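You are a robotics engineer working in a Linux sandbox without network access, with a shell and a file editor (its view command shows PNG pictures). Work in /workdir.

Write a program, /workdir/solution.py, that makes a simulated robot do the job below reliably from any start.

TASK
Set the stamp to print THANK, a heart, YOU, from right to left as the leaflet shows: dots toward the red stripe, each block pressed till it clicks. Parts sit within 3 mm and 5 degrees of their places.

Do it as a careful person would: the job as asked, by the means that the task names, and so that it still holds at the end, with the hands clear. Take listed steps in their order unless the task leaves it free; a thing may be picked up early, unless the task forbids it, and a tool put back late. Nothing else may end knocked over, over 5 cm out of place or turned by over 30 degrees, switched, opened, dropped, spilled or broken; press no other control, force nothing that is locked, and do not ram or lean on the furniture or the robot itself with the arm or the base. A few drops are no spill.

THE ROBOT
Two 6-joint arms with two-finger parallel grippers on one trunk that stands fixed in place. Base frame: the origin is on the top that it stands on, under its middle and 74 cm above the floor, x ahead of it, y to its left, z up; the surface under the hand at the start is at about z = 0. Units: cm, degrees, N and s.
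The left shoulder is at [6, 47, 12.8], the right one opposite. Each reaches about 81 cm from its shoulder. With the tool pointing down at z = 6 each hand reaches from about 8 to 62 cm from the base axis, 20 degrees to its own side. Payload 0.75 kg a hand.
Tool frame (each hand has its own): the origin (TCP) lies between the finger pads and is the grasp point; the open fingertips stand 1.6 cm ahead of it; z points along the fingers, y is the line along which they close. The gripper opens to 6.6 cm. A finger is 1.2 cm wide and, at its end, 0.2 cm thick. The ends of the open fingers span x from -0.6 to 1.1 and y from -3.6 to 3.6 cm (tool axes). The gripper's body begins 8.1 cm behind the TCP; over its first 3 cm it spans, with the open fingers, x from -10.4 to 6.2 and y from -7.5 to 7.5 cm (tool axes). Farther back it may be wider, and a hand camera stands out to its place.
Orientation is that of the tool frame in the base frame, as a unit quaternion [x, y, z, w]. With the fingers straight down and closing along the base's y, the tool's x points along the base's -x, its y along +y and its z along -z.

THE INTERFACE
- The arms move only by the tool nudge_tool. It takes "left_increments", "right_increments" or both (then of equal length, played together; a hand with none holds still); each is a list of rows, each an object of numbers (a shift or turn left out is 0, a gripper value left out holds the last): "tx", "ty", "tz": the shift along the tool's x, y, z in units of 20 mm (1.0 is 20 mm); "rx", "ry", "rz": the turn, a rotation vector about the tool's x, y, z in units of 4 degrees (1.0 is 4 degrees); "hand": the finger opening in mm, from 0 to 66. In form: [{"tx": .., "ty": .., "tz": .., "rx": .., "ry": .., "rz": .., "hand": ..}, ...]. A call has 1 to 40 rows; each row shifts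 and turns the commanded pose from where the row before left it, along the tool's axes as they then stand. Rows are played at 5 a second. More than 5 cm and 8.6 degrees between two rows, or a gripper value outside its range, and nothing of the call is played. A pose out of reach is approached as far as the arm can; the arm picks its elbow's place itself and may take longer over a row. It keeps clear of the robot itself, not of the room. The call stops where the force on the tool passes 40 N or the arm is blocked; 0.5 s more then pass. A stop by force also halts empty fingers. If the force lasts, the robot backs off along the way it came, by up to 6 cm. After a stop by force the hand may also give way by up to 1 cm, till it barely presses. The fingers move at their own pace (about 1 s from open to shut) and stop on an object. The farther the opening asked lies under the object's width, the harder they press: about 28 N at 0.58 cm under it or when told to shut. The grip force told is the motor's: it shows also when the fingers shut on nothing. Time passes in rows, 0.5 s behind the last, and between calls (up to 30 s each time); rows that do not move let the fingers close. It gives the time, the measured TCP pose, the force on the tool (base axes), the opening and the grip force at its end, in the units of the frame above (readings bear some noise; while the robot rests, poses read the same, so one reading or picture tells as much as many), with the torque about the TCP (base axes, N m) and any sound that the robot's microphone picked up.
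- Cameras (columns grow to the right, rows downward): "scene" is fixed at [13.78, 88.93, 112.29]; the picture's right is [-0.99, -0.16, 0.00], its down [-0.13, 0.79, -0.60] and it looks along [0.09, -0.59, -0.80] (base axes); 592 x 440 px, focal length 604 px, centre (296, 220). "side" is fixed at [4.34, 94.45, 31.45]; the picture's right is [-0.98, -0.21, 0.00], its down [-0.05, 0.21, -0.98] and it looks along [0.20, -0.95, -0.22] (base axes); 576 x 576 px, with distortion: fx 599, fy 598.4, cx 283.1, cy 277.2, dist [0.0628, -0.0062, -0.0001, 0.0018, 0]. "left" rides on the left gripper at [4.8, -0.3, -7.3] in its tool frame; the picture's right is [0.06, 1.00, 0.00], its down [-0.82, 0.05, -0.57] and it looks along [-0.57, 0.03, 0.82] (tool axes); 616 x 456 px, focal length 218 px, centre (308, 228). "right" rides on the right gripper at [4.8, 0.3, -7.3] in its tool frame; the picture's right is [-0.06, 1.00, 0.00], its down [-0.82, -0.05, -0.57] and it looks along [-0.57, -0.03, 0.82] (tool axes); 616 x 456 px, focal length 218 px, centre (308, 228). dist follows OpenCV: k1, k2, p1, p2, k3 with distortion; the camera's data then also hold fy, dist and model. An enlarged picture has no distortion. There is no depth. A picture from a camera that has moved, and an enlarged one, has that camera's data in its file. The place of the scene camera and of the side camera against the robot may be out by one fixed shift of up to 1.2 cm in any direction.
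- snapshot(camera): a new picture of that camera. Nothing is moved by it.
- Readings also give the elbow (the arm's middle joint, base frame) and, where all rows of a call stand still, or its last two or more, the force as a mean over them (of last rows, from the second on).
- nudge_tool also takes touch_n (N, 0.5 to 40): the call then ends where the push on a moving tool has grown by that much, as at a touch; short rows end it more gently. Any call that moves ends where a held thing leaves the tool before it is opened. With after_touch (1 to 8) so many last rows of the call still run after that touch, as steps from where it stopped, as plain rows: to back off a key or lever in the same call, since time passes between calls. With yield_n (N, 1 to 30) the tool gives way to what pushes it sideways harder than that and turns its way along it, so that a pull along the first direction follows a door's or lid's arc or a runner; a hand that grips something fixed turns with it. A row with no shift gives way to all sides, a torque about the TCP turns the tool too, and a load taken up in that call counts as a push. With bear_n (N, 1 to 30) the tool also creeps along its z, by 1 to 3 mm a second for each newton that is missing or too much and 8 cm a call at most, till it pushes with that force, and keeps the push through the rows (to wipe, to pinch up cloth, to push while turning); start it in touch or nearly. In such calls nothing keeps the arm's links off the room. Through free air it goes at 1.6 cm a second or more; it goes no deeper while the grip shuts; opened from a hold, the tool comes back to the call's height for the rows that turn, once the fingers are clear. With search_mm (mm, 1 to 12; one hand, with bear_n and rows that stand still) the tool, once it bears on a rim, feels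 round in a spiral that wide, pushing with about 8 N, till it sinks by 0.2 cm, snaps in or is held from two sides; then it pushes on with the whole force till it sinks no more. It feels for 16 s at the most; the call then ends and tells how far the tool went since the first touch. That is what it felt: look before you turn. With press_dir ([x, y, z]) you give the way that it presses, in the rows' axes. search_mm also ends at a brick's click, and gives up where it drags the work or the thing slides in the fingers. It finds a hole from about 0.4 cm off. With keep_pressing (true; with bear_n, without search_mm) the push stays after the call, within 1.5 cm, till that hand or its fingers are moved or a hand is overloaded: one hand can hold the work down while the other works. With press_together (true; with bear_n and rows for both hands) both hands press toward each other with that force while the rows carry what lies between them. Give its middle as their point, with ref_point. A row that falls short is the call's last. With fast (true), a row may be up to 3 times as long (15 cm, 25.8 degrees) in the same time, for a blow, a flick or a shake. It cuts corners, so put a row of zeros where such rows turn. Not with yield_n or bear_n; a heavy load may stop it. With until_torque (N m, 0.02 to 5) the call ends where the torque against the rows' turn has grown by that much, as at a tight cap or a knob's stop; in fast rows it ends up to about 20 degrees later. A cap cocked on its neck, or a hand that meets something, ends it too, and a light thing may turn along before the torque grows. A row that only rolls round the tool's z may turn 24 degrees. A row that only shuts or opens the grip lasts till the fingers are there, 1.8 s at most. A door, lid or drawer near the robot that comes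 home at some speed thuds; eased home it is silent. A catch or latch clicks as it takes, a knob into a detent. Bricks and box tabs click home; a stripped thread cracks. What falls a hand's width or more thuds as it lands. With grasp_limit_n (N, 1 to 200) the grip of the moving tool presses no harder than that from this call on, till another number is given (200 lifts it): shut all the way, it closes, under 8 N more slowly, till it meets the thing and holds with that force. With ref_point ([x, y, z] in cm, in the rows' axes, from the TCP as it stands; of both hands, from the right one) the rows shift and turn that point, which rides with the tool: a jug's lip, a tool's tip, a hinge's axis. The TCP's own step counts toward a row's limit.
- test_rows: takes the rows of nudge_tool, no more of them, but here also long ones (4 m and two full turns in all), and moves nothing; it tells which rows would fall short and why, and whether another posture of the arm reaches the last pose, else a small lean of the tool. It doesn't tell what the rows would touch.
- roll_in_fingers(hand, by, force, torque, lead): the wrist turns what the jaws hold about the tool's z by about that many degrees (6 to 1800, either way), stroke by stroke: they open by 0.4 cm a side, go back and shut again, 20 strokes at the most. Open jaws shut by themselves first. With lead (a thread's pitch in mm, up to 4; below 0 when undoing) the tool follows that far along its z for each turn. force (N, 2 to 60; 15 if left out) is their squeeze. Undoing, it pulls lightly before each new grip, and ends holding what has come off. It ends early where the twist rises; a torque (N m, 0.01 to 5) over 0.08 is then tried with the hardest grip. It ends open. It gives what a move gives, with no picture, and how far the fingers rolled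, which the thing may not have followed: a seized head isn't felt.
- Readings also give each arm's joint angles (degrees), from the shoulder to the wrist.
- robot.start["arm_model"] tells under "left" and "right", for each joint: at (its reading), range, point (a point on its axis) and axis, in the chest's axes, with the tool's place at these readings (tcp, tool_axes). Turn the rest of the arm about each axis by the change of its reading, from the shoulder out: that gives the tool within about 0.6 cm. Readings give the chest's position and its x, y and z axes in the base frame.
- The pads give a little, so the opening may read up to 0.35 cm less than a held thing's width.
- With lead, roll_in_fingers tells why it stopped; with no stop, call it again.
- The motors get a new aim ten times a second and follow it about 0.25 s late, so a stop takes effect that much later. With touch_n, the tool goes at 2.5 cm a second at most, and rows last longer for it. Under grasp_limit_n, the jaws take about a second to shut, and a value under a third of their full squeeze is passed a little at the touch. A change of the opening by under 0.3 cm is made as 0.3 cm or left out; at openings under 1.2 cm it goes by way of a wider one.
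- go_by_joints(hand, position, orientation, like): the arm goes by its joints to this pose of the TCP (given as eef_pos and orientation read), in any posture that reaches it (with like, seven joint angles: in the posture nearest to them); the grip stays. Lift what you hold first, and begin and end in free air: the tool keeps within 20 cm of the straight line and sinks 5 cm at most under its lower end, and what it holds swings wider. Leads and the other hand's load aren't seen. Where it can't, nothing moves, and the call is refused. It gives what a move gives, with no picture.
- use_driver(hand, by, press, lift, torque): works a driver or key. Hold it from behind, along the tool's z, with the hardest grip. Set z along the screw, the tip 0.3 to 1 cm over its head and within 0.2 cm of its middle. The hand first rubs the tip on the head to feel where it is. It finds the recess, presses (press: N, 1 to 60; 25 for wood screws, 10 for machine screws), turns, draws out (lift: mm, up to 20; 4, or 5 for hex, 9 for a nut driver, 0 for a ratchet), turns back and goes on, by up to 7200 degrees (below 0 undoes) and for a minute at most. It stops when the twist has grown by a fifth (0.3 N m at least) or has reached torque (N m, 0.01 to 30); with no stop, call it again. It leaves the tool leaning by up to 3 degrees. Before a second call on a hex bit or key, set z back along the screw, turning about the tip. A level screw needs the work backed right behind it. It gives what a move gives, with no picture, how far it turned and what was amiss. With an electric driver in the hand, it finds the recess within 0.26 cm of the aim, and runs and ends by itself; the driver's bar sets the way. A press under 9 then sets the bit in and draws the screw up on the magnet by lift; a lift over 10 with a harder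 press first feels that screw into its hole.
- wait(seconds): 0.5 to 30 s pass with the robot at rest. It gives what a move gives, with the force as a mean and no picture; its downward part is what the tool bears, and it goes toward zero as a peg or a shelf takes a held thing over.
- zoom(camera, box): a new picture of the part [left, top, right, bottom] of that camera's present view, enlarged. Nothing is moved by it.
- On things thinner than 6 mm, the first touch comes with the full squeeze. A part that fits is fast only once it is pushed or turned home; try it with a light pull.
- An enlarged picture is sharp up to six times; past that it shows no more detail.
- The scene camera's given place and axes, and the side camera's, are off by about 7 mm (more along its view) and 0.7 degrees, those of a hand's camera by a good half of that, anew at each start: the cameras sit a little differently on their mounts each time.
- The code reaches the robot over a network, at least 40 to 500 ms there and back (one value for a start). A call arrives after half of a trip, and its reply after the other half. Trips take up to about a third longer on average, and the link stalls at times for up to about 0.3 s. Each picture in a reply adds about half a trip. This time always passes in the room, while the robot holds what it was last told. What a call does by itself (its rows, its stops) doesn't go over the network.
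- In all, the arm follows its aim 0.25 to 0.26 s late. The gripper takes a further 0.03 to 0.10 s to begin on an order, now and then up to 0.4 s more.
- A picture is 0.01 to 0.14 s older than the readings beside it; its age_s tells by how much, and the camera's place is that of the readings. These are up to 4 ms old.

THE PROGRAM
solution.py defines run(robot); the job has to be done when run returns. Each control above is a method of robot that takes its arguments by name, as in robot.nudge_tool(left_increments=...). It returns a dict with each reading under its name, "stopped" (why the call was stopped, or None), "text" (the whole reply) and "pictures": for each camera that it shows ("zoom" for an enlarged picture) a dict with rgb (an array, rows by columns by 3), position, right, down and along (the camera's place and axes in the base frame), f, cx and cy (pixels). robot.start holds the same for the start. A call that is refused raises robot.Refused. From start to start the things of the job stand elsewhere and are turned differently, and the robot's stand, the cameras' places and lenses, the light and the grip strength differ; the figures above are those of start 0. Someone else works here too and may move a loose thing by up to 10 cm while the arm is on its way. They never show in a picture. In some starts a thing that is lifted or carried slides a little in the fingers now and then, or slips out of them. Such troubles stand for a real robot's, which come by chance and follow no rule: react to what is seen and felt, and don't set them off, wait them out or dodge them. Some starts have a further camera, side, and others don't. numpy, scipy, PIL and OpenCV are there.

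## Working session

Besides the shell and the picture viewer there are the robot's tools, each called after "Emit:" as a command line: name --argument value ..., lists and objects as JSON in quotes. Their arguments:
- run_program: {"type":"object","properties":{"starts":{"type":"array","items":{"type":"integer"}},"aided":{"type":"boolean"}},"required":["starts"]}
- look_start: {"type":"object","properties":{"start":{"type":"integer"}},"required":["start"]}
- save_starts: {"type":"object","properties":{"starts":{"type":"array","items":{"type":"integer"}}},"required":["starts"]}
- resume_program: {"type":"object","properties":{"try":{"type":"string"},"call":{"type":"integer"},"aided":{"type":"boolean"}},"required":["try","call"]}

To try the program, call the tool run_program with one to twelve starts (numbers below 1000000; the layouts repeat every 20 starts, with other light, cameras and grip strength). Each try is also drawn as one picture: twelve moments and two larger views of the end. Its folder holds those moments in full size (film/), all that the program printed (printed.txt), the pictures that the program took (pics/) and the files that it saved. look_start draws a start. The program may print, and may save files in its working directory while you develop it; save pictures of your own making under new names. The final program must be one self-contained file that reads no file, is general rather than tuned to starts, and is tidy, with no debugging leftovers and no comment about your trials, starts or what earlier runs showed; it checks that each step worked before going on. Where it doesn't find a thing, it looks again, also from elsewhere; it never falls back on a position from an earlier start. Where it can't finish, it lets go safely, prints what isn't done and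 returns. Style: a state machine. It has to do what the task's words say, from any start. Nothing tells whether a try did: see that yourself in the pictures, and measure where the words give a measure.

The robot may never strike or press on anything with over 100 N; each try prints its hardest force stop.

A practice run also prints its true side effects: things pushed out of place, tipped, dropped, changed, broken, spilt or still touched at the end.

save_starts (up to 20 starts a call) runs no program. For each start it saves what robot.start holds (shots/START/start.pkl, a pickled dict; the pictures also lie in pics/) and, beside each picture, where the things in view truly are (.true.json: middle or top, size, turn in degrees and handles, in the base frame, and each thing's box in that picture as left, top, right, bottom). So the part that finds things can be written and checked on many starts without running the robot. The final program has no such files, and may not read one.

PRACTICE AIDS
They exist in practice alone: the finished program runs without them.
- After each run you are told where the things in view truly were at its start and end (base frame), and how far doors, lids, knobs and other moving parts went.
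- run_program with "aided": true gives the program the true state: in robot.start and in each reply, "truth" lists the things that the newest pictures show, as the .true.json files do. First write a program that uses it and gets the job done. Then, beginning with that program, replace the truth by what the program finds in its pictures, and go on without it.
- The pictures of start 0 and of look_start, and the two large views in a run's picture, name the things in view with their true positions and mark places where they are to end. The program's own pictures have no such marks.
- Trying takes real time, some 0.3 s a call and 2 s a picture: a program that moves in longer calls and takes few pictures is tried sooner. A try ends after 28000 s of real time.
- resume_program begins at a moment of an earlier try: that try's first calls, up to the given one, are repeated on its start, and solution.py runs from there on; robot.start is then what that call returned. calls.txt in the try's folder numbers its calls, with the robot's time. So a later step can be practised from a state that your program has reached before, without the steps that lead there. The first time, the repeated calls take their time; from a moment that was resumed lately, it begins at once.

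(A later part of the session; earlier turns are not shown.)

```bash
cd /workdir; cat src/30_arm.py
```

```text
# ---------------------------------------------------------------- the arms' geometry

SHOULDERS = {"left": np.array([6.0, 47.0, 12.8]), "right": np.array([6.0, -47.0, 12.8])}
UPPER_ARM, FOREARM, HAND, ELBOW_BEND = 30.59, 30.0, 19.97, 11.23 * DEG
# The joints: waist, shoulder, elbow, forearm roll, wrist pitch, tool roll.
LOWEST = np.array([-150, -95, 16, -110, 18, -168]) * DEG
HIGHEST = np.array([150, 62, 168, 110, 120, 168]) * DEG
STICTION = np.array([0.2, 0.55, 0.35, 0.1, 0.12, 0.3]) * DEG  # how far each trails its aim
WIDE_OPEN = 6.6


def elbow_and_wrist(side, joints):
    out = heading(joints[0])
    upper, fore = joints[1] + ELBOW_BEND, joints[1] + joints[2]
    elbow = SHOULDERS[side] + UPPER_ARM * (np.sin(upper) * out + np.cos(upper) * Z)
    return elbow, elbow + FOREARM * (np.sin(fore) * out + np.cos(fore) * Z)


def forearm_axes(waist, slope):
    return turn(waist * Z) @ turn(-slope * Y)


def tool_pose(side, joints):
    axes = forearm_axes(joints[0], np.pi / 2 - joints[1] - joints[2])
    z, y, x = (axes @ turn(joints[3] * X) @ turn(joints[4] * Y) @ turn(joints[5] * X)).T
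    return pose(np.column_stack([-x, y, z]), elbow_and_wrist(side, joints)[1] + HAND * z)


def joints_for(side, tool):
    """The elbow-up posture for a tool pose; beyond the reach, the stretched arm."""
    wrist = tool[:3, 3] - HAND * tool[:3, 2] - SHOULDERS[side]
    waist, rise = np.arctan2(wrist[1], wrist[0]), np.arctan2(wrist[2], norm(wrist[:2]))
    span = np.clip(norm(wrist), 1, UPPER_ARM + FOREARM - 1e-6)
    upper = rise + np.arccos((UPPER_ARM ** 2 + span ** 2 - FOREARM ** 2) / (2 * UPPER_ARM * span))
    fore = rise - np.arccos((FOREARM ** 2 + span ** 2 - UPPER_ARM ** 2) / (2 * FOREARM * span))
    _, y, z = tool[:3, :3].T @ forearm_axes(waist, fore)
    twist, pitch = np.arctan2(z[1], -z[2]), np.arccos(np.clip(z[0], -1, 1))
    y = y @ turn(twist * X) @ turn(pitch * Y)
    shoulder = np.pi / 2 - upper - ELBOW_BEND
    return np.array([waist, shoulder, np.pi / 2 - shoulder - fore, twist, pitch, np.arctan2(y[2], y[1])])


def joint_room(joints):
    """How far the tightest joint is from the end of its useful range."""
    return min((joints - LOWEST).min(), (HIGHEST - joints).min())


def pointing_down(at, yaw, lean=(0, 0, 0)):
    """A tool pose with the camera's side toward yaw, leaned by the rotation vector."""
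    return pose(turn(lean) @ np.column_stack([heading(yaw), heading(yaw - np.pi / 2), -Z]), at)


GRIPPER_BALLS = np.array(
    [(x, y, z, 1.5) for x, y, z in product((-1.2, 1.2), np.linspace(-6, 6, 7), (-7.5, -10))]
    + [(x, y, z, 1.7) for (x, z), y in product(((-8.8, -11.1), (-6.5, -11.5), (-4, -11.5)), (-0.9, 0.9))]
    + [(5.3, 0, -7.9, 1.1), (3.5, 0, -8.3, 0.7), (0, 0, -14, 3.3), (0, 0, -17, 3.3), (0, 0, -20, 3.3)])


def hand_balls(width):
    """Balls (x, y, z, radius) in the tool's axes that stand for the hand at this opening."""
    balls = []
    for side, back in product((-1, 1), (0, 0.7, 1.4, 2.2, 3.2, 4.4, 5.8, 7)):
        xs = np.linspace(min(-0.6, -0.3 - 0.38 * min(back, 6)), 0.9 + 0.25 * back + 0.3 * (back > 4), 3 + 2 * (back > 2))
        ys = (width / 2 + 0.05 * back, width / 2 + 0.2 + 0.43 * back)
        balls += [(x, side * y, 1.6 - back, 0.06 * back) for x, y in product(xs, ys)]
    return np.vstack([balls, GRIPPER_BALLS])


def block_balls(frame):
    corners = carry(frame, np.array(list(product((-1, 0, 1), repeat=3))) * BLOCK)
    return np.column_stack([corners, np.zeros(len(corners))])


def drum_distance(points, middle, radius, height):
    beyond = np.column_stack([norm(points[:, :2] - middle[:2]) - radius, points[:, 2] - height])
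    return norm(np.maximum(beyond, 0)) + np.minimum(beyond.max(1), 0)


class Obstacles:
    """The table, the robot's fixed parts, the given boxes, and what lies beyond the board."""

    def __init__(self, boxes=(), board=None):
        self.boxes = list(boxes)
        self.board = board

    def floor(self, points):
        if self.board is None:
            return points[:, 2] - BOARD_TOP
        frame, half = self.board
        return np.minimum(points[:, 2], box_distance(points, frame, half + 0.8 * (X + Y)))

    def things(self, points):
        distances = [box_distance(points, *box) for box in self.boxes]
        distances += [drum_distance(points, np.zeros(2), 5.1, 5), rod_distance(points, 6 * Z, 8 * Z, 4.4),
                      rod_distance(points, 9 * Z, (-22, 0, 55), 2.6)]
        for shoulder in SHOULDERS.values():
            distances += [drum_distance(points, shoulder, 11, 1.2), drum_distance(points, shoulder, 6.6, 9),
                          drum_distance(points, shoulder, 5.5, 17), drum_distance(points, shoulder - 12 * X, 7, 5)]
        if self.board is not None:
            local = carry(inverse(self.board[0]), points)
            distances.append(0.94 * (self.board[1][1] + 1.5 + 0.36 * local[:, 2] - local[:, 1]))  # the leaflet
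        return np.min(distances, axis=0)

    def side_room(self, side, points):
        """How far the points are from where a wall may stand beside the table."""
        outward = np.sign(SHOULDERS[side][1])
        limit = abs(SHOULDERS[side][1]) + 11
        if self.board is not None:
            limit = max(limit, outward * self.board[0][1, 3] + self.board[1][0] + 28)
        return limit - outward * points[..., 1]

    def room(self, side, tool, balls, joints=None):
        """How clear the hand is of the floor, and how clear hand and arm are of all else."""
        elbow, wrist = elbow_and_wrist(side, joints_for(side, tool) if joints is None else joints)
        points, radii = carry(tool, balls[:, :3]), balls[:, 3]
        own_arm = np.minimum(rod_distance(points, SHOULDERS[side], elbow, 3.5),
                             np.where(radii < 3, rod_distance(points, elbow, wrist, 2.8), np.inf))
        things = self.things(np.vstack([points, np.linspace(elbow, wrist, 7)]))
        hand = np.minimum(np.minimum(things[:-7], own_arm), self.side_room(side, points)) - radii
        arm = min(things[-7:].min() - 3.5, self.side_room(side, elbow) - 5.5)
        return (self.floor(points) - radii).min(), min(hand.min(), arm)


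def sweep(side, start, goal, pace, spin=7 * DEG):
    """Tool poses from start to goal: round the shoulder, with the wrist's joints turning evenly."""
    ends = [joints_for(side, tool) for tool in (start, goal)]
    a, b = (tool[:3, 3] - SHOULDERS[side] for tool in (start, goal))
    bearing = np.arctan2(a[1], a[0])
    swing = wrap(np.arctan2(b[1], b[0]) - bearing)
    length = max(norm(b - a), abs(swing) * max(norm(a[:2]), norm(b[:2])))
    change = ends[1] - ends[0]
    angle = abs(change[0] - change[5]) + abs(change[3]) + abs(change[1] + change[2] + change[4])
    count = int(max(length / pace, angle / spin)) + 1
    poses = []
    for share in np.arange(1, count + 1) / count:
        radius = norm(a[:2]) + share * (norm(b[:2]) - norm(a[:2]))
        at = SHOULDERS[side] + radius * heading(bearing + share * swing) + (a[2] + share * (b[2] - a[2])) * Z
        poses.append(pose(tool_pose(side, ends[0] + share * change)[:3, :3], at))
    return poses[:-1] + [goal]


def straight(start, goal, pace, spin=6 * DEG):
    """Tool poses on the straight line from start to goal."""
    twist, step = turn_of(goal @ inverse(start)), goal[:3, 3] - start[:3, 3]
    count = int(max(norm(step) / pace, norm(twist) / spin) - 1e-6) + 1
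    return [pose(turn(share * twist) @ start[:3, :3], start[:3, 3] + share * step)
            for share in np.arange(1, count + 1) / count]


# ---------------------------------------------------------------- driving an arm

class Setback(Exception):
    """A step went wrong; the job recovers and tries anew."""


class HolderLost(Setback):
    """The holder isn't where it was."""


class BadHold(Setback):
    """The block doesn't show between the fingers as it should."""


class Arm:
    """One arm. Poses given to it and told by it are true ones: its calibration is applied here."""

    def __init__(self, robot, side):
        self.robot, self.side = robot, side
        self.offsets = np.zeros(6)
        self.lag = np.zeros(6)  # aim minus reading, the stiction aside
        self.ways = np.zeros(6)  # the way in which each joint moved last
        self.held = None  # the pose of a held block in the tool's axes
        self.barred = []  # tool poses that the arm found no way to
        self.clicked = False
        self.brown = 1.7
        self.take_readings(robot.start)
        self.aim = self.reading
        picture = robot.snapshot(camera=side)["pictures"][side]
        self.nominal_mount = self.mount = inverse(self.reading) @ camera_pose(picture)
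        self.lens = View(picture, self.mount)
        self.mount_doubt = 1.0

    def take_readings(self, reply):
        axes = Rotation.from_quat(reply[self.side + "_orientation"]).as_matrix()
        self.reading = pose(axes, reply[self.side + "_eef_pos"])
        self.width = reply[self.side + "_gripper_width"]
        self.force = np.array(reply[self.side + "_contact_force"])
        self.listen(reply)

    def listen(self, reply):
        self.clicked |= any(sound in str(reply.get("heard")) for sound in ("snap", "click"))

    @property
    def motors(self):
        return joints_for(self.side, self.reading)

    @property
    def joints(self):
        return self.motors + self.offsets

    @property
    def tool(self):
        return tool_pose(self.side, self.joints)

    def balls(self, width=None):
        hand = hand_balls(self.width if width is None else width)
        return hand if self.held is None else np.vstack([hand, block_balls(self.held)])

    def reaches(self, tool, margin=0.0):
        return joint_room(joints_for(self.side, tool) - self.offsets) > margin

    def rows_to(self, aims):
        """The rows that lead the aim through these poses, and the pose after each row."""
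        rows, poses = [], [self.aim]
        for aim in aims:
            for target in straight(poses[-1], aim, 4.5, 8.2 * DEG):
                step = inverse(poses[-1]) @ target
                values = np.r_[step[:3, 3] / 2, turn_of(step) / (4 * DEG)]
                rows.append(dict(zip(("tx", "ty", "tz", "rx", "ry", "rz"), values.tolist())))
                poses.append(target)
        return rows, poses[1:]

    def play(self, aims, width=None, **options):
        """Leads the aim through these poses, as the readings count them. Returns the last reply."""
        rows, poses = self.rows_to(aims)
        if width is not None:
            rows[0]["hand"] = 10 * width
        for first in range(0, len(rows), 40):
            reply = self.robot.nudge_tool(**{self.side + "_increments": rows[first:first + 40]}, **options)
            self.take_readings(reply)
            if reply["stopped"]:
                self.aim, self.ways = self.reading, np.zeros(6)
                break
            self.aim = poses[first:first + 40][-1]
        return reply

    def aims_for(self, tools):
        """Aims that lead each joint by its lag and stiction, and the ways in which the joints end."""
        aims, last, ways = [], self.motors, self.ways
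        for tool in tools:
            motors = joints_for(self.side, tool) - self.offsets
            moved = np.abs(motors - last) > 0.03 * DEG
            ways, last = np.where(moved, np.sign(motors - last), ways), np.where(moved, motors, last)
            aims.append(tool_pose(self.side, motors + self.lag + ways * STICTION))
        return aims, ways

    def follow(self, tools, width=None, learn=1.0, **options):
        """Moves through these tool poses, and learns by this share how far the joints lag behind their aim."""
        aims, self.ways = self.aims_for(tools)
        reply = self.play(aims + aims[-1:], width, **options)
        if reply["stopped"]:
            raise Setback(f"the {self.side} arm was stopped: {reply['stopped']}")
        self.lag = self.lag + learn * (joints_for(self.side, self.aim) - self.motors - self.ways * STICTION - self.lag)

    def relax(self):
        """Takes the push off whatever the hand bears on, without moving it."""
        self.ways = np.zeros(6)
        self.play([tool_pose(self.side, self.motors + self.lag)])

    def rise(self, height):
        tools = [tool for tool in straight(self.tool, shift(z=height) @ self.tool, 0.7) if self.reaches(tool, -5 * DEG)]
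        if tools:
            self.follow(tools)

    def creep(self, goal, pace):
        """Goes to the goal in short steps, each corrected by the one before, or till it touches something.

        Tells how far from the goal it has ended.
        """
        for tool in straight(self.tool, goal, pace) + [goal]:
            self.follow([tool], learn=0.5)
            dbg('      creep', 10 * (inverse(tool) @ self.tool)[:3, 3], self.force)
            if self.force[2] > 11 or norm(self.force) > 30:
                self.relax()
                break
            if gap(self.tool, goal)[0] < 0.15:
                break
        return gap(self.tool, goal)[0]

    def route(self, goal, obstacles, width=None):
        """Tool poses that lead to the goal clear of the obstacles, or None."""
        start, balls = self.tool, self.balls(max(self.width, width or 0))
        ends = [min(obstacles.room(self.side, tool, balls)) for tool in (start, goal)]
        for lift, upright in product((0, 3, 6, 10, 15), (False, True)):
            stops = [shift(z=lift) @ start, shift(z=lift) @ goal]
            if upright:
                middle = (joints_for(self.side, stops[0]) + joints_for(self.side, stops[1])) / 2
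                radius = np.clip(norm((stops[0] + stops[1])[:2, 3] / 2 - SHOULDERS[self.side][:2]), 28, 42)
                at = SHOULDERS[self.side] * (1, 1, 0) + radius * heading(middle[0]) + max(start[2, 3], goal[2, 3]) * Z
                stops.insert(1, pointing_down(at + lift * Z, middle[0] - middle[5] + np.pi))
            tools = straight(start, stops[0], 2.0) if lift else []
            for a, b in zip(stops, stops[1:]):
                tools += sweep(self.side, a, b, 2.5)
            tools += straight(stops[-1], goal, 1.5) if lift else []
            if self.passes(tools, obstacles, balls, (start, goal), ends):
                return tools
        return None

    def passes(self, tools, obstacles, balls, ends, end_rooms):
        last = self.joints
        slack = min(0, joint_room(self.motors)) - 3 * DEG
        for tool in tools:
            joints = joints_for(self.side, tool)
            if joint_room(joints - self.offsets) < slack or np.abs(joints - last).max() > 30 * DEG:
                return False
            needed = min(2.2, *(room - 0.15 + 0.15 * gap(tool, end)[0] for end, room in zip(ends, end_rooms)))
            if min(obstacles.room(self.side, tool, balls, joints)) < needed:
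                return False
            last = joints
        return True

    def allows(self, tools):
        """Whether the robot finds these tool poses within reach and clear of itself."""
        aims = self.aims_for(tools)[0]
        rows = self.rows_to(aims[:-1:1 + len(aims) // 22] + aims[-1:])[0]
        if len(rows) > 40:
            rows = self.rows_to(aims[:-1:4] + aims[-1:])[0][:40]
        return "fall short" not in self.robot.test_rows(**{self.side + "_increments": rows})["text"]

    def travel(self, goal, obstacles, width=None, onward=()):
        """Goes to the goal if there is a clear way to it and on through the onward poses; tells whether it did."""
        tools = self.route(goal, obstacles, width)
        if tools is not None:
            tools[-1:] = straight(([self.tool] + tools)[-2], goal, 1.0, 3 * DEG)
        if tools is None or not self.allows(tools + list(onward)):
            self.barred += list(onward)
            return False
        self.follow(tools, width)
        return True

    def grip(self, width, **options):
        return self.play([self.aim], width, **options)

    def look(self, at=None, span=None):
        """A picture of the hand's camera; with a point, enlarged to about this span (cm) round it."""
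        if at is None:
            reply = self.robot.snapshot(camera=self.side)
        else:
            self.lens.pose = self.tool @ self.mount
            depth = max((at - self.lens.eye) @ self.lens.pose[:3, 2], 1)
            half = self.lens.size / 2 * np.clip(span * self.lens.f / depth / self.lens.size[1], 1 / 6, 1)
            middle = np.clip(self.lens.project(at) + 0.5, half, self.lens.size - half)
            reply = self.robot.zoom(camera=self.side, box=np.r_[middle - half, middle + half].tolist())
        picture = reply["pictures"][self.side if at is None else "zoom"]
        self.listen(reply)
        self.reading = camera_pose(picture) @ inverse(self.nominal_mount)
        view = View(picture, self.tool @ self.mount, self.brown)
        if self.mount_doubt:
            cover_fingers(view, self.tool, self.width, self.mount_doubt)
        if self.held is not None and at is None:
            view.cover(carry(self.tool @ self.held, CORNERS * (BLOCK + 0.3)))
        return view

    def calibrate_mount(self):
        """Finds where the camera sits on the hand from the open fingers; tells whether it did."""
        self.mount, self.mount_doubt = self.nominal_mount, 0.0
        for span, reaches in ((None, (30, 20, 12, 6, 3)), (8, (8, 5, 3, 2))):
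            view = self.look(span and carry(self.tool, (-0.45, 0, 0.7)), span)
            fit = fit_edges(view, self.tool, finger_outline(self.width), reaches, 0.08, trust=(0.3 * DEG, 0.3 * DEG, 1.0))
            self.mount = inverse(fit.pose) @ view.pose
        found = fit.share > 0.7 and gap(self.mount, self.nominal_mount)[0] < 2
        self.mount, self.mount_doubt = (self.mount, 0.06) if found else (self.nominal_mount, 1.0)
        return found


def calibration_poses(arm, holder, obstacles):
    """Tool poses that show the holder to an arm's camera with its joints in many postures."""
    toward = holder[:3, 3] - SHOULDERS[arm.side]
    bearing = np.arctan2(toward[1], toward[0])
    for distance, yaw, lean_way, lean, short in ((18, 40, 0, 0, -2), (24, 90, 0, 0, 4), (20, 130, 90, 30, 0), (17, 180, 0, 20, 3),
                                                 (30, 180, 0, 20, 0), (20, 230, -90, 30, 0), (17, 270, 0, 0, 3), (24, 320, 0, 0, -2)):
        tool = pointing_down(0, bearing + yaw * DEG, turn((bearing + lean_way * DEG) * Z) @ (-lean * DEG * Y))
        for shorter in (0, 3, 6):
            eye = holder[:3, 3] - (short + shorter) * heading(bearing) - distance * tool[:3, :3] @ (-0.27, 0, 0.96)
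            tool[:3, 3] = eye - tool[:3, :3] @ arm.mount[:3, 3]
            if arm.reaches(tool) and min(obstacles.room(arm.side, tool, arm.balls())) > 3:
                yield tool
                break


Sighting = namedtuple("Sighting", "arm motors in_camera root")


def sighting(arm, view, fit):
    """A fit of the holder, kept in the camera's axes with the square root of its weight."""
    axes = np.kron(np.eye(2), view.pose[:3, :3])
    spread = np.linalg.inv(axes.T @ fit.weight @ axes + 1e-3 * np.eye(6))
    spread += np.diag(np.repeat([0.25 * DEG, 0.06], 3) ** 2)
    return Sighting(arm, arm.motors, inverse(view.pose) @ fit.pose, np.linalg.cholesky(np.linalg.inv(spread)).T)


def calibrate_joints(arms, sightings, holder):
    """Sets the joint offsets with which all sightings agree on a level holder, and returns that."""
    expected = np.array([1.5, 1.5, 1.5, 4, 2, 3]) * DEG

    def placed(values):
        return pose(turn(values[2] * Z), (values[0], values[1], HOLDER_TOP))

    def errors(values):
        offsets = dict(zip(arms, values[3:].reshape(-1, 6)))
        rows = [own / expected for own in offsets.values()]
        for arm, motors, seen, root in sightings:
            predicted = inverse(tool_pose(arm.side, motors + offsets[arm]) @ arm.mount) @ placed(values)
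            rows.append(root @ np.r_[turn_of(predicted @ inverse(seen)), predicted[:3, 3] - seen[:3, 3]])
        return np.concatenate(rows)

    first = np.r_[holder[:2, 3], np.arctan2(holder[1, 0], holder[0, 0]), np.ravel([arm.offsets for arm in arms])]
    values = least_squares(errors, first, loss="soft_l1", f_scale=2, x_scale="jac").x
    for arm, offsets in zip(arms, values[3:].reshape(-1, 6)):
        arm.offsets = offsets
    return placed(values)
```

```bash
cd /workdir; cat src/40_plan.py; cat src/dev.py; cat build.py; cat lg.sh summ.sh
```

```text
# ---------------------------------------------------------------- planning how to move a block

GRIP_X = 0.2  # where a block's middle is held, across the fingers
GRIP_DEPTHS = (1.4, 1.85, 2.2)  # how far ahead of the TCP it is held: firmly, clear of a pocket's rim, by its top
APPROACH, LIFT = 4.0, 3.5
LEVEL_LEANS, TURNING_LEANS = (0, 15, -15, 30, -30), (45, -45, 38, -38, 52, -52)  # degrees
UPRIGHT, LYING = (np.eye(3),), (turn(np.pi / 2 * Y), turn(-np.pi / 2 * Y))
ANY_STANCE = UPRIGHT + LYING + (turn(np.pi / 2 * X), turn(-np.pi / 2 * X), turn(np.pi * Y))

# held is the block's pose in the tool's axes, span its size between the fingers.
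Grasp = namedtuple("Grasp", "arm held span opening cost")


def stands(frame):
    return frame[2, 2] > 0.85


def ease(arm, tool):
    """A cost that grows where the arm is stretched, folded or near a joint's end; infinite beyond."""
    joints = joints_for(arm.side, tool) - arm.offsets
    room = joint_room(joints) / DEG
    return np.inf if room < 1 else 2 * np.exp(-room / 12) + 0.3 * abs(joints[3])


def clearance_cost(arm, tools, balls, obstacles):
    """A cost for having the hand at all these poses; infinite where it can't be."""
    cost = max(ease(arm, tool) for tool in tools)
    if cost == np.inf or any(distance < 2 and angle < 10 * DEG for distance, angle in (gap(tools[0], bar) for bar in arm.barred)):
        return np.inf
    floor, things = np.min([obstacles.room(arm.side, tool, balls) for tool in tools], axis=0)
    return np.inf if floor < -0.1 or things < 0.3 else cost + 2 * np.exp(-things / 0.7) + np.exp(-(floor + 0.1) / 0.3)


def grasps(arm, frame, obstacles, leans, depth, closings=(1, 0, 2)):
    """The ways to take a block: closing along one of its axes, with the tool leaned about that."""
    found = []
    for closing, side, lean in product(closings, (1, -1), leans):
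        axis = side * frame[:3, closing]
        ahead = turn(lean * DEG * axis) @ unit(axis * axis[2] - Z)
        if abs(axis[2]) > 0.6 or FINGERTIP - depth + np.abs(ahead @ frame[:3, :3]) @ BLOCK < 0.5:
            continue
        middle, span = frame[:3, 3] + (closing == 2) * RELIEF / 2 * frame[:3, 2], 2 * BLOCK[closing] + (closing == 2) * RELIEF
        tool = pose(np.column_stack([np.cross(axis, ahead), axis, ahead]), middle) @ shift(-GRIP_X, 0, -depth)
        tools = (tool, tool @ shift(z=-APPROACH), shift(z=LIFT) @ tool)
        cost, opening = min((clearance_cost(arm, tools, hand_balls(span + spare), obstacles) + 1 / spare, span + spare)
                            for spare in (2.0, 1.2, 0.7) if spare > 1 or abs(lean) <= 30)
        if cost < np.inf:
            found.append(Grasp(arm, inverse(tool) @ frame, span, opening, cost + (closing == 2)))
    return found


def free_spots(board, obstacles):
    """Points on the board with room round them, and how much."""
    frame, half = board
    spots = carry(frame, [(x, y, half[2]) for x, y in product(np.arange(2.5 - half[0], half[0] - 2.4, 2.0),
                                                              np.arange(2.5 - half[1], half[1] - 2.4, 2.0))])
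    room = obstacles.things(spots + 1.5 * Z)
    return spots[room > 2.6], room[room > 2.6]


def resting_places(grasp, stances, spots, obstacles):
    """Poses in which the hand can put the block down, spot by spot, as (cost, pose)."""
    balls, to_tool = hand_balls(grasp.span + 1.4), inverse(grasp.held)
    turned = [pose(turn(yaw * Z) @ stance, half_height(stance) * Z) for stance in stances
              for yaw in np.arange(0, 360, 15) * DEG if (stance @ to_tool[:3, 2])[2] < -np.cos(56 * DEG)]
    for spot in spots if turned else ():
        options = []
        for frame in sorted((shift(*spot) @ frame for frame in turned), key=lambda frame: ease(grasp.arm, frame @ to_tool))[:8]:
            tool = frame @ to_tool
            options.append((clearance_cost(grasp.arm, (tool, tool @ shift(z=-APPROACH), shift(z=LIFT) @ tool), balls, obstacles), frame))
        yield from sorted((option for option in options if option[0] < np.inf), key=lambda option: option[0])[:4]


def viewpoints(arm, target, directions, obstacles):
    """Tool poses from which the camera sees a point clearly, each from one of the given directions."""
    balls = hand_balls(WIDE_OPEN)
    for direction in directions:
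        azimuth, slope = np.arctan2(direction[1], direction[0]), np.arccos(direction[2])
        ray = target + np.linspace(0.5, 14, 16)[:, None] * direction
        if obstacles.things(ray).min() < 0.3 or obstacles.floor(ray).min() < 0.3:
            continue
        for distance, lean in product((19, 25, 32, 40), (0, 15 * DEG, -15 * DEG)):
            tool = pointing_down(0, azimuth) @ pose(turn(-lean * Y))
            tool[:3, 3] = target + distance * direction - tool[:3, :3] @ arm.mount[:3, 3]
            if 5 * DEG < slope - lean < 60 * DEG and arm.reaches(tool, 3 * DEG) and min(obstacles.room(arm.side, tool, balls)) > 3:
                yield direction, tool
                break


def looking_from(azimuth, elevation):
    return np.cos(elevation * DEG) * heading(azimuth) + np.sin(elevation * DEG) * Z


# ================================================================ DEV ONLY
import pickle as _pickle, time as _time, traceback as _tb, builtins as _bi, inspect as _inspect, base64 as _b64
np.set_printoptions(precision=2, suppress=True, linewidth=200)
_LOG = dict(calls=[], views=[], states=[])
_txt = open('dev.txt', 'w', buffering=1)
def dbg(*a):
    _bi.print(f"[{len(_LOG['calls'])} {_LOG.get('clock', 0):.0f}s]", *[round(float(x), 2) if isinstance(x, (float, np.floating)) else x for x in a], file=_txt)
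def print(*a):
    dbg('PRINT', *a); _LOG.setdefault('printed', []).append(' '.join(map(str, a)))
class _Rec:
    def __init__(s, r): s._r = r; s.start = r.start; s.Refused = r.Refused; _LOG['truth'] = {}; s._truth(r.start)
    def _truth(s, r):
        for t in r.get('truth') or []: _LOG['truth'][t['name']] = t
    def __getattr__(s, n):
        def f(**k):
            try: r = getattr(s._r, n)(**k)
            except s.Refused as e:
                dbg('REFUSED', n, e); raise
            s._truth(r); _LOG['clock'] = r.get('clock', _LOG.get('clock', 0))
            _LOG['calls'].append((n, k, {a: b for a, b in r.items() if a not in ('pictures', 'truth')}))
            if n not in ('snapshot', 'zoom'):
                extra = [l for l in r['text'].split('\n') if not l.startswith(('left_', 'right_', 'chest', 'clock', 'right joints', 'left joints', 'truth'))]
                if (r['stopped'] or extra) and not (n == 'test_rows' and 'short' not in r['text']): dbg('  <', n, r['stopped'], str(extra)[:400])
            return r
        return f
def truth(name):
    for k, t in _LOG['truth'].items():
        if k.startswith(name) or k.startswith('letter ' + name.lower() + ' '): return t
_look = Arm.look
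def _look2(self, *a, **k):
    v = _look(self, *a, **k); v.n = len(_LOG['views'])
    _LOG['views'].append(dict(n=v.n, call=len(_LOG['calls']), side=self.side, png=cv2.imencode('.jpg', v.rgb.astype(np.uint8), [1, 98, cv2.IMWRITE_JPEG_SAMPLING_FACTOR, cv2.IMWRITE_JPEG_SAMPLING_FACTOR_444])[1], pose=v.pose.copy(), f=v.f, centre=v.centre, tool=self.tool, width=self.width,
        doubt=self.mount_doubt, brown=self.brown, held=self.held, motors=self.motors, mount=self.mount, by=_inspect.stack()[1].function, truth=dict(_LOG['truth']), tag=_LOG.get('tag'), state=len(_LOG['states']) - 1))
    return v
Arm.look = _look2
def _freeze(job):
    ix = lambda x, L: next((i for i, y in enumerate(L) if y is x), None)
    d = {k: v for k, v in job.__dict__.items() if k not in ('robot', 'arms', 'arm', 'blocks', 'block', 'grasp')}
    d['trouble'] = job.trouble and (type(job.trouble).__name__, str(job.trouble))
    return _pickle.dumps(dict(d=d, arms=[{k: v for k, v in a.__dict__.items() if k not in ('robot', 'lens')} for a in job.arms], lens=[(a.lens.f, a.lens.centre, a.lens.size) for a in job.arms], arm=ix(job.arm, job.arms),
        blocks=[b.__dict__ for b in job.blocks], block=ix(job.block, job.blocks), grasp=job.grasp and (ix(job.grasp.arm, job.arms),) + tuple(job.grasp[1:])))
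def _thaw(blob, robot):
    s = _pickle.loads(blob); job = Job.__new__(Job); job.__dict__.update(s['d']); job.robot = robot; job.arms = []; job.blocks = []
    job.trouble = job.trouble and globals().get(job.trouble[0], Setback)(job.trouble[1])
    for d, (f, c, size) in zip(s['arms'], s['lens']):
        a = Arm.__new__(Arm); a.__dict__.update(d); a.robot = robot; job.arms.append(a)
        a.lens = View(dict(rgb=np.zeros((size[1], size[0], 3)), f=f, cx=c[0] + .5, cy=c[1] + .5), a.mount)
    for d in s['blocks']:
        b = Block(None); b.__dict__.update(d); job.blocks.append(b)
    job.arm = None if s['arm'] is None else job.arms[s['arm']]; job.block = None if s['block'] is None else job.blocks[s['block']]
    job.grasp = s['grasp'] and Grasp(job.arms[s['grasp'][0]], *s['grasp'][1:])
    return job
def _wrap_state(name):
    f = getattr(Job, name)
    def g(self, *a, **k):
        if _inspect.stack()[1].function in ('run', 'work'):
            _LOG['states'].append((len(_LOG['calls']), name, _freeze(self)))
            if name not in ('choose', 'plan'): dbg('==', len(_LOG['states']) - 1, name)
        try: return f(self, *a, **k)
        except Setback as e:
            dbg('SETBACK', name, e); raise
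    g.__name__ = name; setattr(Job, name, g)
for _n in ('prepare seek_holder calibrate survey choose examine plan pick put_down search check_holder carry_on press inspect tamp recover let_go finish give_up line_up enter').split():
    if hasattr(Job, _n): _wrap_state(_n)
_run = run
def run(robot):
    t = _time.time(); c = _time.process_time()
    try:
        if 'RESUME' in globals():
            def work():
                job = _thaw(_b64.b64decode(RESUME[1]), _Rec(robot)); state = getattr(job, RESUME[0])
                if hasattr(job, 'work'): return job.work(state)
                while state is not None: state = state()
            work()
        else: _run(_Rec(robot))
    except Exception:
        dbg(_tb.format_exc()); _bi.print('CRASH', _tb.format_exc()[-300:])
    _pickle.dump(_LOG, open('log.pkl', 'wb'))
    _bi.print(f"real {_time.time() - t:.0f} cpu {_time.process_time() - c:.0f} views {len(_LOG['views'])}", ' | '.join(_LOG.get('printed', []))[-500:])
"""python3 build.py [final] [x.py ...] [run:state]"""
import sys,glob,re,pickle,base64
src=''.join(open(f).read() for f in sorted(glob.glob('/workdir/src/[0-9]*.py')))
args=sys.argv[1:]
if 'final' in args:
    src=''.join(l for l in src.splitlines(True) if not l.lstrip().startswith('dbg('))
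else:
    for a in args:
        if a.endswith('.py'): src+='\n'+open(a).read()
        else:
            run,k=a.split(':'); call,name,blob=pickle.load(open(f'/workdir/runs/{run}/log.pkl','rb'))['states'][int(k)]
            src+=f'\nRESUME=({name!r},{base64.b64encode(blob)!r})\n'; print('resume',run,'call',call,name)
    src+=open('/workdir/src/dev.py').read()
compile(src,'solution.py','exec'); open('/workdir/solution.py','w').write(src); print(len(src.splitlines()),'lines')
#!/bin/bash
# lg.sh run from to
grep -v -E '^\[[0-9]+ [0-9]+s\]        ?(step|press|tamp|held fit|creep)' runs/$1/dev.txt | sed -n "${2:-1},${3:-\$}p" | sed -E 's/ +/ /g' | cut -c1-${W:-170}
#!/bin/bash
for d in runs/$1_start*; do echo "--- $d $(grep -c '\] pick ' $d/dev.txt) picks $(tail -1 $d/dev.txt | cut -c1-100)"; grep -E 'SETBACK|MISS|<|REFUSED|Trace|no way|tamp|let_go|== [0-9]+ search' $d/dev.txt | grep -v -E "heard: snap|None \['stops so far[^']*'\]$|< test_rows" | sed -E 's/^\[[^]]*\] *//; s/MISS.*/MISS/; s/== [0-9]+/==/' | cut -c1-${W:-150} | sort | uniq -c; done
```

```bash
cd /workdir; sed -n 402,425p src/50_job.py; ./lg.sh 017_start64 | grep -n -E 'MISS|no way|SET |pick |SETBACK|<' | head -120
```

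```text
        return self.carry_on

    def check_hold(self):
        """Looks how the block sits in the fingers."""
        arm = self.arm
        view = arm.look(carry(arm.tool, arm.held[:3, 3]), 6)
        held = find_held(view, arm.tool, arm.held, self.set_boxes()) if arm.width > 1.4 else None
        if held is None:
            raise BadHold("the block isn't in the fingers as it should be")
        dbg('   held', view.n, held[:3, 3], 'moved', (held - arm.held)[:3, 3], turn_of(held @ inverse(arm.held)) / DEG)
        arm.held = held

    def fits_pocket(self):
        return self.block.letter == MESSAGE[self.home] and self.pocket_cost(self.arm, self.arm.held) < np.inf

    def fits_goal(self):
        arm, tool, obstacles = self.arm, self.goal @ inverse(self.arm.held), self.obstacles(self.block)
        floor, things = obstacles.room(arm.side, tool, hand_balls(self.grasp.span + 1.4))
        return floor > -0.15 and things > 0.2 and obstacles.things(self.goal[None, :3, 3])[0] > 2 and arm.reaches(tool)

    def carry_on(self):
        """Decides from how the block sits in the fingers where it goes."""
        self.check_hold()
        if self.goal is None and self.fits_pocket() and self.misses < 4:
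66:[184 334s] pick T right lean 38 2.4 4.4 1.99 goal [ 32.56 -34.99 2.2 ]
85:[224 402s] pick T right lean 0 2.4 4.4 1.8 goal None
99:[260 451s] MISS [-1.26 0.61 0.44]
108:[282 474s] MISS [ 0.41 -0.53 -1.19]
119:[307 505s] MISS [ 0.45 0.88 -1.36]
130:[332 535s] MISS [-1.7 -0.27 0.01]
138:[348 555s] pick T right lean 0 2.4 4.4 1.78 goal None
153:[388 604s] < nudge_tool None ['heard: snap']
155:[392 610s] SET T
157:[392 610s] pick H right lean 0 2.4 4.4 1.81 goal None
172:[431 657s] < nudge_tool None ['heard: snap']
174:[435 663s] SET H
176:[435 663s] pick A left lean 38 2.4 4.4 1.66 goal [28.13 2.96 2.2 ]
187:[465 714s] pick A right lean 0 2.4 4.4 3.82 goal None
202:[507 779s] < nudge_tool None ['heard: snap']
204:[511 785s] SET A
206:[511 785s] pick N left lean 0 2.4 4.4 1.25 goal None
218:[541 829s] MISS [ 1.62 0.4 13.96]
228:[569 862s] < nudge_tool None ['heard: snap']
230:[573 868s] SET N
232:[573 868s] pick K left lean 38 2.4 4.4 1.53 goal [28.13 2.96 2.2 ]
233:[574 868s] < test_rows None ["left hand would fall short: row 19 (row 19: the arm would meet the robot's body; short by 1.3 cm and 0.0 degrees; no clear posture reaches t
234:[574 868s] no way
236:[574 868s] pick K left lean 52 2.4 4.4 1.66 goal [26.13 2.93 2.2 ]
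237:[575 868s] < test_rows None ["left hand would fall short: row 22 (row 22: the arm would meet the robot's body; short by 1.3 cm and 0.0 degrees; no clear posture reaches t
238:[575 868s] no way
240:[575 868s] pick K left lean 45 2.4 4.4 1.68 goal [28.15 0.96 2.2 ]
241:[576 868s] < test_rows None ["left hand would fall short: row 33 (row 33: the arm would meet the robot's body; short by 0.9 cm and 0.0 degrees; no clear posture reaches t
242:[576 868s] no way
244:[576 868s] pick K left lean 15 2.4 4.4 1.29 goal [28.17 -1.04 1.7 ]
255:[603 915s] pick K right lean 45 2.4 4.4 1.25 goal [30.24 -7.02 2.2 ]
266:[632 963s] pick K right lean 0 2.4 4.4 1.92 goal None
280:[668 1012s] MISS [-0.85 0.31 0.44]
289:[690 1037s] MISS [ 0.99 0.76 -1.06]
300:[715 1067s] MISS [-1.75 -0.27 0.55]
311:[740 1097s] MISS [-0.48 0.25 0.61]
319:[757 1120s] pick K right lean 0 2.4 4.4 1.89 goal None
334:[799 1168s] < nudge_tool None ['heard: snap']
336:[803 1174s] SET K
338:[803 1174s] pick heart left lean 15 2.4 4.4 0.82 goal [33.92 21.02 1.7 ]
349:[833 1218s] pick heart left lean 45 2.4 4.4 1.93 goal [31.83 29. 2.2 ]
360:[860 1258s] pick heart left lean 0 2.4 4.4 0.93 goal None
375:[902 1314s] < nudge_tool None ['heard: snap']
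377:[906 1320s] SET heart
379:[906 1320s] pick None right lean 38 2.4 4.4 2.59 goal [28.19 -3.04 2.2 ]
383:[912 1330s] pick None right lean 15 2.4 4.4 2.15 goal [30.19 -3.02 1.7 ]
384:[913 1330s] < test_rows None ["right hand would fall short: row 7 (row 7: the arm would meet the robot's body; short by 2.4 cm and 1.0 degrees; no clear posture reaches t
385:[913 1330s] no way
387:[913 1330s] pick None right lean 15 2.4 4.4 2.22 goal [30.22 -5.02 1.7 ]
388:[914 1330s] < test_rows None ["right hand would fall short: row 33 (row 33: the arm would meet the robot's body; short by 3.2 cm and 1.0 degrees; no clear posture reaches
389:[914 1330s] no way
391:[914 1330s] pick None right lean 2 2.4 4.4 2.15 goal [28.17 -1.04 1.7 ]
392:[915 1330s] < test_rows None ["right hand would fall short: row 26, 27, 28, 29, 33 (row 26: the arm would meet the robot's body; short by 0.1 cm and 4.0 degrees; no clear
393:[915 1330s] no way
395:[915 1330s] pick None right lean 2 2.4 4.4 2.34 goal [28.17 -1.04 1.7 ]
396:[916 1330s] < test_rows None ["right hand would fall short: row 11 (row 11: the arm would meet the robot's body; short by 4.3 cm and 2.0 degrees; no clear posture reaches
397:[916 1330s] no way
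399:[916 1330s] pick None right lean 15 2.4 4.4 2.88 goal [30.13 2.98 1.7 ]
400:[917 1330s] < test_rows None ["right hand would fall short: row 10, 11, 12, 15 (row 10: the arm would meet the robot's body; short by 0.4 cm and 4.0 degrees; no clear pos
401:[917 1330s] no way
403:[917 1330s] pick None right lean 15 2.4 4.4 2.9 goal [28.15 0.96 1.7 ]
404:[918 1330s] < test_rows None ["right hand would fall short: row 24, 25, 26, 27, 28, 29, 30, 31, 32, 33, 34 (row 24: the arm would meet the robot's body; short by 0.2 cm a
405:[918 1330s] no way
407:[918 1330s] pick None right lean 30 2.4 4.4 1.95 goal [28.15 0.96 1.7 ]
430:[1003 1529s] pick None right lean 38 2.4 4.4 2.99 goal [26.17 -1.07 2.2 ]
457:[1092 1735s] pick Y left lean 0 2.4 4.4 1.04 goal None
472:[1137 1802s] < nudge_tool None ['heard: snap']
474:[1141 1808s] SET Y
476:[1141 1808s] pick O right lean 0 2.4 4.4 2.45 goal None
490:[1179 1857s] MISS [-0.51 1.17 0.74]
500:[1207 1888s] < nudge_tool None ['heard: snap']
502:[1211 1894s] SET O
504:[1211 1894s] pick U right lean 38 2.4 3.6 2.67 goal [26.17 -1.07 2.2 ]
515:[1239 1939s] pick U left lean 0 2.4 4.4 1.0 goal None
530:[1280 1999s] < nudge_tool None ['heard: snap']
532:[1284 2005s] SET U
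```

```bash
cd /workdir; awk '/\[224 402s\] pick/,/\[392 610s\] SET/' runs/017_start64/dev.txt | sed -E 's/ +/ /g' | cut -c1-170 | grep -v creep
```

```text
[224 402s] pick T right lean 0 2.4 4.4 1.8 goal None
[227 411s] view 70 T [ 34.4 -26.84 2.2 ] [ 0. -0. 1.] tilt 0 T
[230 414s] near (array([ 0.01, -0.01, -0.01]), 0)
[236 422s] at [-0.02 0.08 0.05] gripped 2.28
[237 424s] == 48 carry_on
[238 424s] held fit 0.89 156 1.2
[238 424s] held 73 [ 0.32 -0.01 1.8 ] moved [0.09 0.08 0.01] [-0.13 -0.25 0.17]
[238 424s] == 49 check_holder
[241 428s] overview [17.21 -1.99 2.99] [ -0.57 0.58 -88.9 ] 1.0 229
[241 428s] == 50 line_up
[244 433s] holder 75 [17.29 -1.94 3.04] [ 0.16 0.23 -88.87] 0.99 359
[245 433s] held fit 0.83 146 1.1
[245 433s] held 76 [ 0.31 -0.01 1.8 ] moved [-0.01 0. 0. ] [-0.05 0.28 0.05]
[245 433s] == 51 enter
[248 437s] step 2.45 [ 0.1 0.29 24.57] [-0.1 1.6 3.7]
[249 439s] step 2.1 [ 1.16 1.24 20.87] [1.7 1.7 2.2]
[250 440s] step 1.75 [ 0.43 0.79 18.33] [0.6 0.8 3.1]
[251 441s] step 1.4 [-0.21 0.17 14.07] [0.4 0.7 3.8]
[252 442s] step 1.05 [ 0.07 0.73 10.33] [1. 0.3 3.3]
[253 442s] holder 77 [17.28 -1.88 3. ] [ 0.19 0.22 -88.88] 0.98 367
[254 442s] held fit 0.88 155 1.19
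[254 442s] held 78 [ 0.31 -0.01 1.81] moved [-0. -0. 0.] [ 0.05 -0.11 0.07]
[255 445s] step 0.7 [1.69 0.48 5.86] [-0.5 -3.2 1. ]
[256 446s] step 0.35 [-0.7 1.32 4.15] [1.1 0.1 3.2]
[257 447s] step -0.0 [-0.81 0.5 0.62] [1.1 0.5 6.2]
[258 448s] step -0.35 [-0.98 0.52 0.53] [ 0.8 -0.5 12.8]
[259 450s] step -0.55 [-1.15 0.63 0.45] [ 0. -3.2 15.7]
[260 451s] step -0.65 [-1.26 0.61 0.44] [-0.2 -5.3 15.3]
[260 451s] MISS [-1.26 0.61 0.44]
[262 454s] == 52 carry_on
[263 454s] held fit 0.87 153 1.14
[263 454s] held 79 [ 0.31 -0. 1.81] moved [0. 0. 0.] [-0.27 0.02 -0.04]
[263 454s] == 53 line_up
[266 456s] holder 80 [17.29 -1.9 3.08] [ 0.15 0.19 -88.89] 0.98 358
[267 456s] held fit 0.86 151 1.14
[267 456s] held 81 [ 0.31 -0. 1.81] moved [-0. -0. -0.] [ 0.03 0.06 -0.09]
[267 456s] == 54 enter
[270 461s] step 2.45 [ 0.16 -1.16 24.53] [0.5 0.2 3.6]
[271 462s] step 2.1 [ 0.01 0.04 19.97] [0.6 0.8 3.3]
[272 464s] step 1.75 [ 0.68 -0.94 17.06] [-0.5 1.1 3.1]
[273 465s] step 1.4 [ 1.14 -1.74 13.1 ] [0.4 1.4 3.9]
[274 466s] step 1.05 [ 1.25 -0.74 10.33] [-0.3 0.2 3. ]
[275 466s] holder 82 [17.3 -1.86 3.01] [ 0.21 0.2 -88.86] 0.97 372
[276 466s] held fit 0.88 154 1.17
[276 466s] held 83 [ 0.31 -0. 1.8 ] moved [ 0. -0. -0.01] [-0.04 -0.14 0.06]
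[277 468s] step 0.7 [0.79 0.62 7.59] [1.6 0.8 3.4]
[278 470s] step 0.35 [ 1.37 -0.43 3.46] [0. 0.2 2.7]
[279 471s] step -0.0 [ 0.99 -0.66 -0.27] [-1.1 -6.3 -0.4]
[280 472s] step -0.35 [ 0.51 -0.61 -0.58] [1.9 1.5 8.8]
[281 473s] step -0.55 [ 0.51 -0.51 -0.68] [-0.1 -1.8 11.1]
[282 474s] step -0.65 [ 0.41 -0.53 -1.19] [ 1.2 -1.8 13.1]
[282 474s] MISS [ 0.41 -0.53 -1.19]
[284 478s] == 55 carry_on
[285 478s] held fit 0.85 150 1.13
[285 478s] held 84 [ 0.31 -0. 1.8 ] moved [ 0. -0. 0.] [0.04 0.03 0.05]
[285 478s] == 56 check_holder
[288 482s] overview [17.18 -1.93 2.99] [ -0.64 0.7 -88.87] 0.99 257
[288 482s] == 57 line_up
[291 487s] holder 86 [17.28 -1.84 3.05] [ 0.17 0.21 -88.88] 0.99 360
[292 487s] held fit 0.87 153 1.17
[292 487s] held 87 [ 0.31 -0. 1.81] moved [-0. 0. 0.] [0.07 0.14 0. ]
[292 487s] == 58 enter
[295 492s] step 2.45 [-1.43 1.44 26.94] [ 2.4 7.2 -0.2]
[296 493s] step 2.1 [-2.13 0.96 23.09] [0.7 0.5 4. ]
[297 494s] step 1.75 [-0.42 0.74 18.04] [0.8 1.7 3.8]
[298 495s] step 1.4 [-0.05 0.23 13.3 ] [1.1 1.8 2.1]
[299 496s] step 1.05 [-0.47 1.77 10.67] [0.5 1.1 2.8]
[300 496s] holder 88 [17.3 -1.84 3.01] [ 0.21 0.21 -88.87] 0.98 373
[301 496s] held fit 0.88 155 1.19
[301 496s] held 89 [ 0.31 -0. 1.8 ] moved [ 0. -0. -0.01] [-0.09 -0.04 0.05]
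[302 499s] step 0.7 [-0.7 0.87 7.34] [1.4 0.2 3. ]
[303 500s] step 0.35 [-0.07 0.24 2.58] [1.1 1.3 3.5]
[304 501s] step -0.0 [0.01 0.4 1.13] [1.2 0.7 4.3]
[305 502s] step -0.35 [ 0.69 0.91 -1.1 ] [ 2.1 0.4 10.2]
[306 504s] step -0.55 [ 0.57 0.85 -1.23] [-0.4 -2.5 12.8]
[307 505s] step -0.65 [ 0.45 0.88 -1.36] [-0.6 -1.3 14.5]
[307 505s] MISS [ 0.45 0.88 -1.36]
[309 508s] == 59 carry_on
[310 508s] held fit 0.86 151 1.13
[310 508s] held 90 [ 0.31 -0. 1.81] moved [-0. 0. 0.01] [ 0.04 0.17 -0.08]
[310 508s] == 60 check_holder
[313 513s] overview [17.2 -1.89 2.99] [ -0.71 0.79 -88.85] 1.0 269
[313 513s] == 61 line_up
[316 517s] holder 92 [17.3 -1.81 3.06] [ 0.16 0.17 -88.86] 0.98 358
[317 517s] held fit 0.86 152 1.16
[317 517s] held 93 [ 0.31 -0. 1.8 ] moved [ 0. -0. -0.] [-0.03 -0.12 0.13]
[317 517s] == 62 enter
[320 522s] step 2.45 [ 0.53 1.03 23.41] [0.6 1.4 3.4]
[321 523s] step 2.1 [-0.77 1.37 21.3 ] [1.5 1.5 3.8]
[322 524s] step 1.75 [ 0.11 0.03 17.37] [1.3 1.4 3. ]
[323 525s] step 1.4 [-0.11 0.15 13.91] [0.1 0.6 3.2]
[324 527s] step 1.05 [-0.88 0.31 11.42] [0.5 0.1 3.1]
[325 527s] holder 94 [17.32 -1.8 3.04] [ 0.2 0.22 -88.86] 0.97 371
[326 527s] held fit 0.9 159 1.22
[326 527s] held 95 [ 0.31 -0.01 1.8 ] moved [ 0. -0. -0.] [ 0.06 -0.02 0.04]
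[327 529s] step 0.7 [-0.28 -0.98 7.22] [-0.6 1. 3.3]
[328 530s] step 0.35 [-0.48 -0.1 3.89] [-0.5 1.1 3.5]
[329 531s] step -0.0 [-1.32 -0.43 0.12] [-1. 1.5 4.3]
[330 532s] step -0.35 [-1.35 -0.45 -0.03] [-0.9 -0.3 12.7]
[331 534s] step -0.55 [-1.45 -0.46 -0.03] [-2.5 -4.4 14.6]
[332 535s] step -0.65 [-1.7 -0.27 0.01] [-1.2 -3.8 17. ]
[332 535s] MISS [-1.7 -0.27 0.01]
[334 538s] == 63 carry_on
[335 538s] held fit 0.89 156 1.18
[335 538s] held 96 [ 0.31 -0. 1.8 ] moved [ 0. 0. -0.] [-0.08 -0.08 -0.2 ]
[335 538s] == 64 put_down
[339 542s] held fit 0.81 142 1.08
[339 542s] held 98 [ 0.35 -0.01 1.75] moved [ 0.04 -0. -0.05] [-0.4 -1.3 -0.1]
[344 550s] down [0.09 0.01 0.08] [1.9 0. 6.1]
[348 555s] view 99 T [ 34.54 -20.88 2.22] [-0. -0. 1.] tilt 0 T
[348 555s] == 67 pick
[348 555s] pick T right lean 0 2.4 4.4 1.78 goal None
[351 558s] view 100 T [ 34.53 -20.87 2.21] [ 0. -0. 1.] tilt 0 T
[354 560s] near (array([ 0.01, 0.01, -0.02]), 0)
[360 568s] at [-0.03 0.13 0.03] gripped 2.28
[361 570s] == 68 carry_on
[362 570s] held fit 0.75 132 1.01
[362 570s] held 103 [ 0.3 -0. 1.83] moved [0.07 0.13 0.01] [-0.36 -0.59 -0.23]
[362 570s] == 69 check_holder
[365 577s] overview [17.22 -1.84 2.98] [ -0.63 0.71 -88.82] 0.99 241
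[365 577s] == 70 line_up
[368 581s] holder 105 [17.3 -1.78 3.04] [ 0.17 0.2 -88.82] 0.98 359
[369 581s] held fit 0.86 151 1.15
[369 581s] held 106 [ 0.3 -0. 1.83] moved [-0.01 0. 0. ] [-0.04 0.44 0.02]
[369 581s] == 71 enter
[372 586s] step 2.45 [ 1.69 0.93 23.81] [ 0.3 -3.5 1.7]
[373 587s] step 2.1 [-1. 1.76 21.8 ] [0.6 0.7 2.9]
[374 588s] step 1.75 [-0.15 2.21 18.35] [1.9 0.9 3. ]
[375 590s] step 1.4 [ 0.12 0.37 14.72] [1.3 0.5 3.4]
[376 591s] step 1.05 [-0.1 -0.15 10.57] [-0.6 1.6 4.4]
[377 591s] holder 107 [17.3 -1.75 3. ] [ 0.19 0.18 -88.81] 0.97 369
[378 591s] held fit 0.91 160 1.22
[378 591s] held 108 [ 0.29 -0. 1.83] moved [-0. -0. 0.] [0.09 0.07 0.01]
[379 593s] step 0.7 [ 0.88 -0.28 5.61] [-1.3 -1.5 2.4]
[380 594s] step 0.35 [-0.27 0.45 4.24] [-0.6 2.7 2.4]
[381 596s] step -0.0 [-0.08 0.92 1.08] [-0.5 1.1 3.2]
[382 597s] step -0.35 [ 0.73 0.79 -1.02] [-0.3 -0.6 8.4]
[383 598s] step -0.55 [ 1.03 0.58 -4.73] [0.5 0.8 3.2]
[383 598s] == 72 press
[384 599s] press 0.85 [ 0.07 -0.16 -7.56] [0.4 0.8 4. ] False
[385 600s] press 1.1 [-0.04 -0.21 -8.32] [-0.6 -1.1 7.3] False
[386 602s] press 1.35 [ 0.05 -0.11 -8.52] [ 0.2 -3.6 12.9] False
[387 603s] press 1.6 [ 0.04 -0.01 -8.62] [-0.5 -7.2 15.2] False
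[388 604s] < nudge_tool None ['heard: snap']
[388 604s] press 1.85 [ 0.02 -0.1 -9.52] [-1.4 -6.3 22.2] True
[392 610s] == 73 inspect
[392 610s] SET T
```

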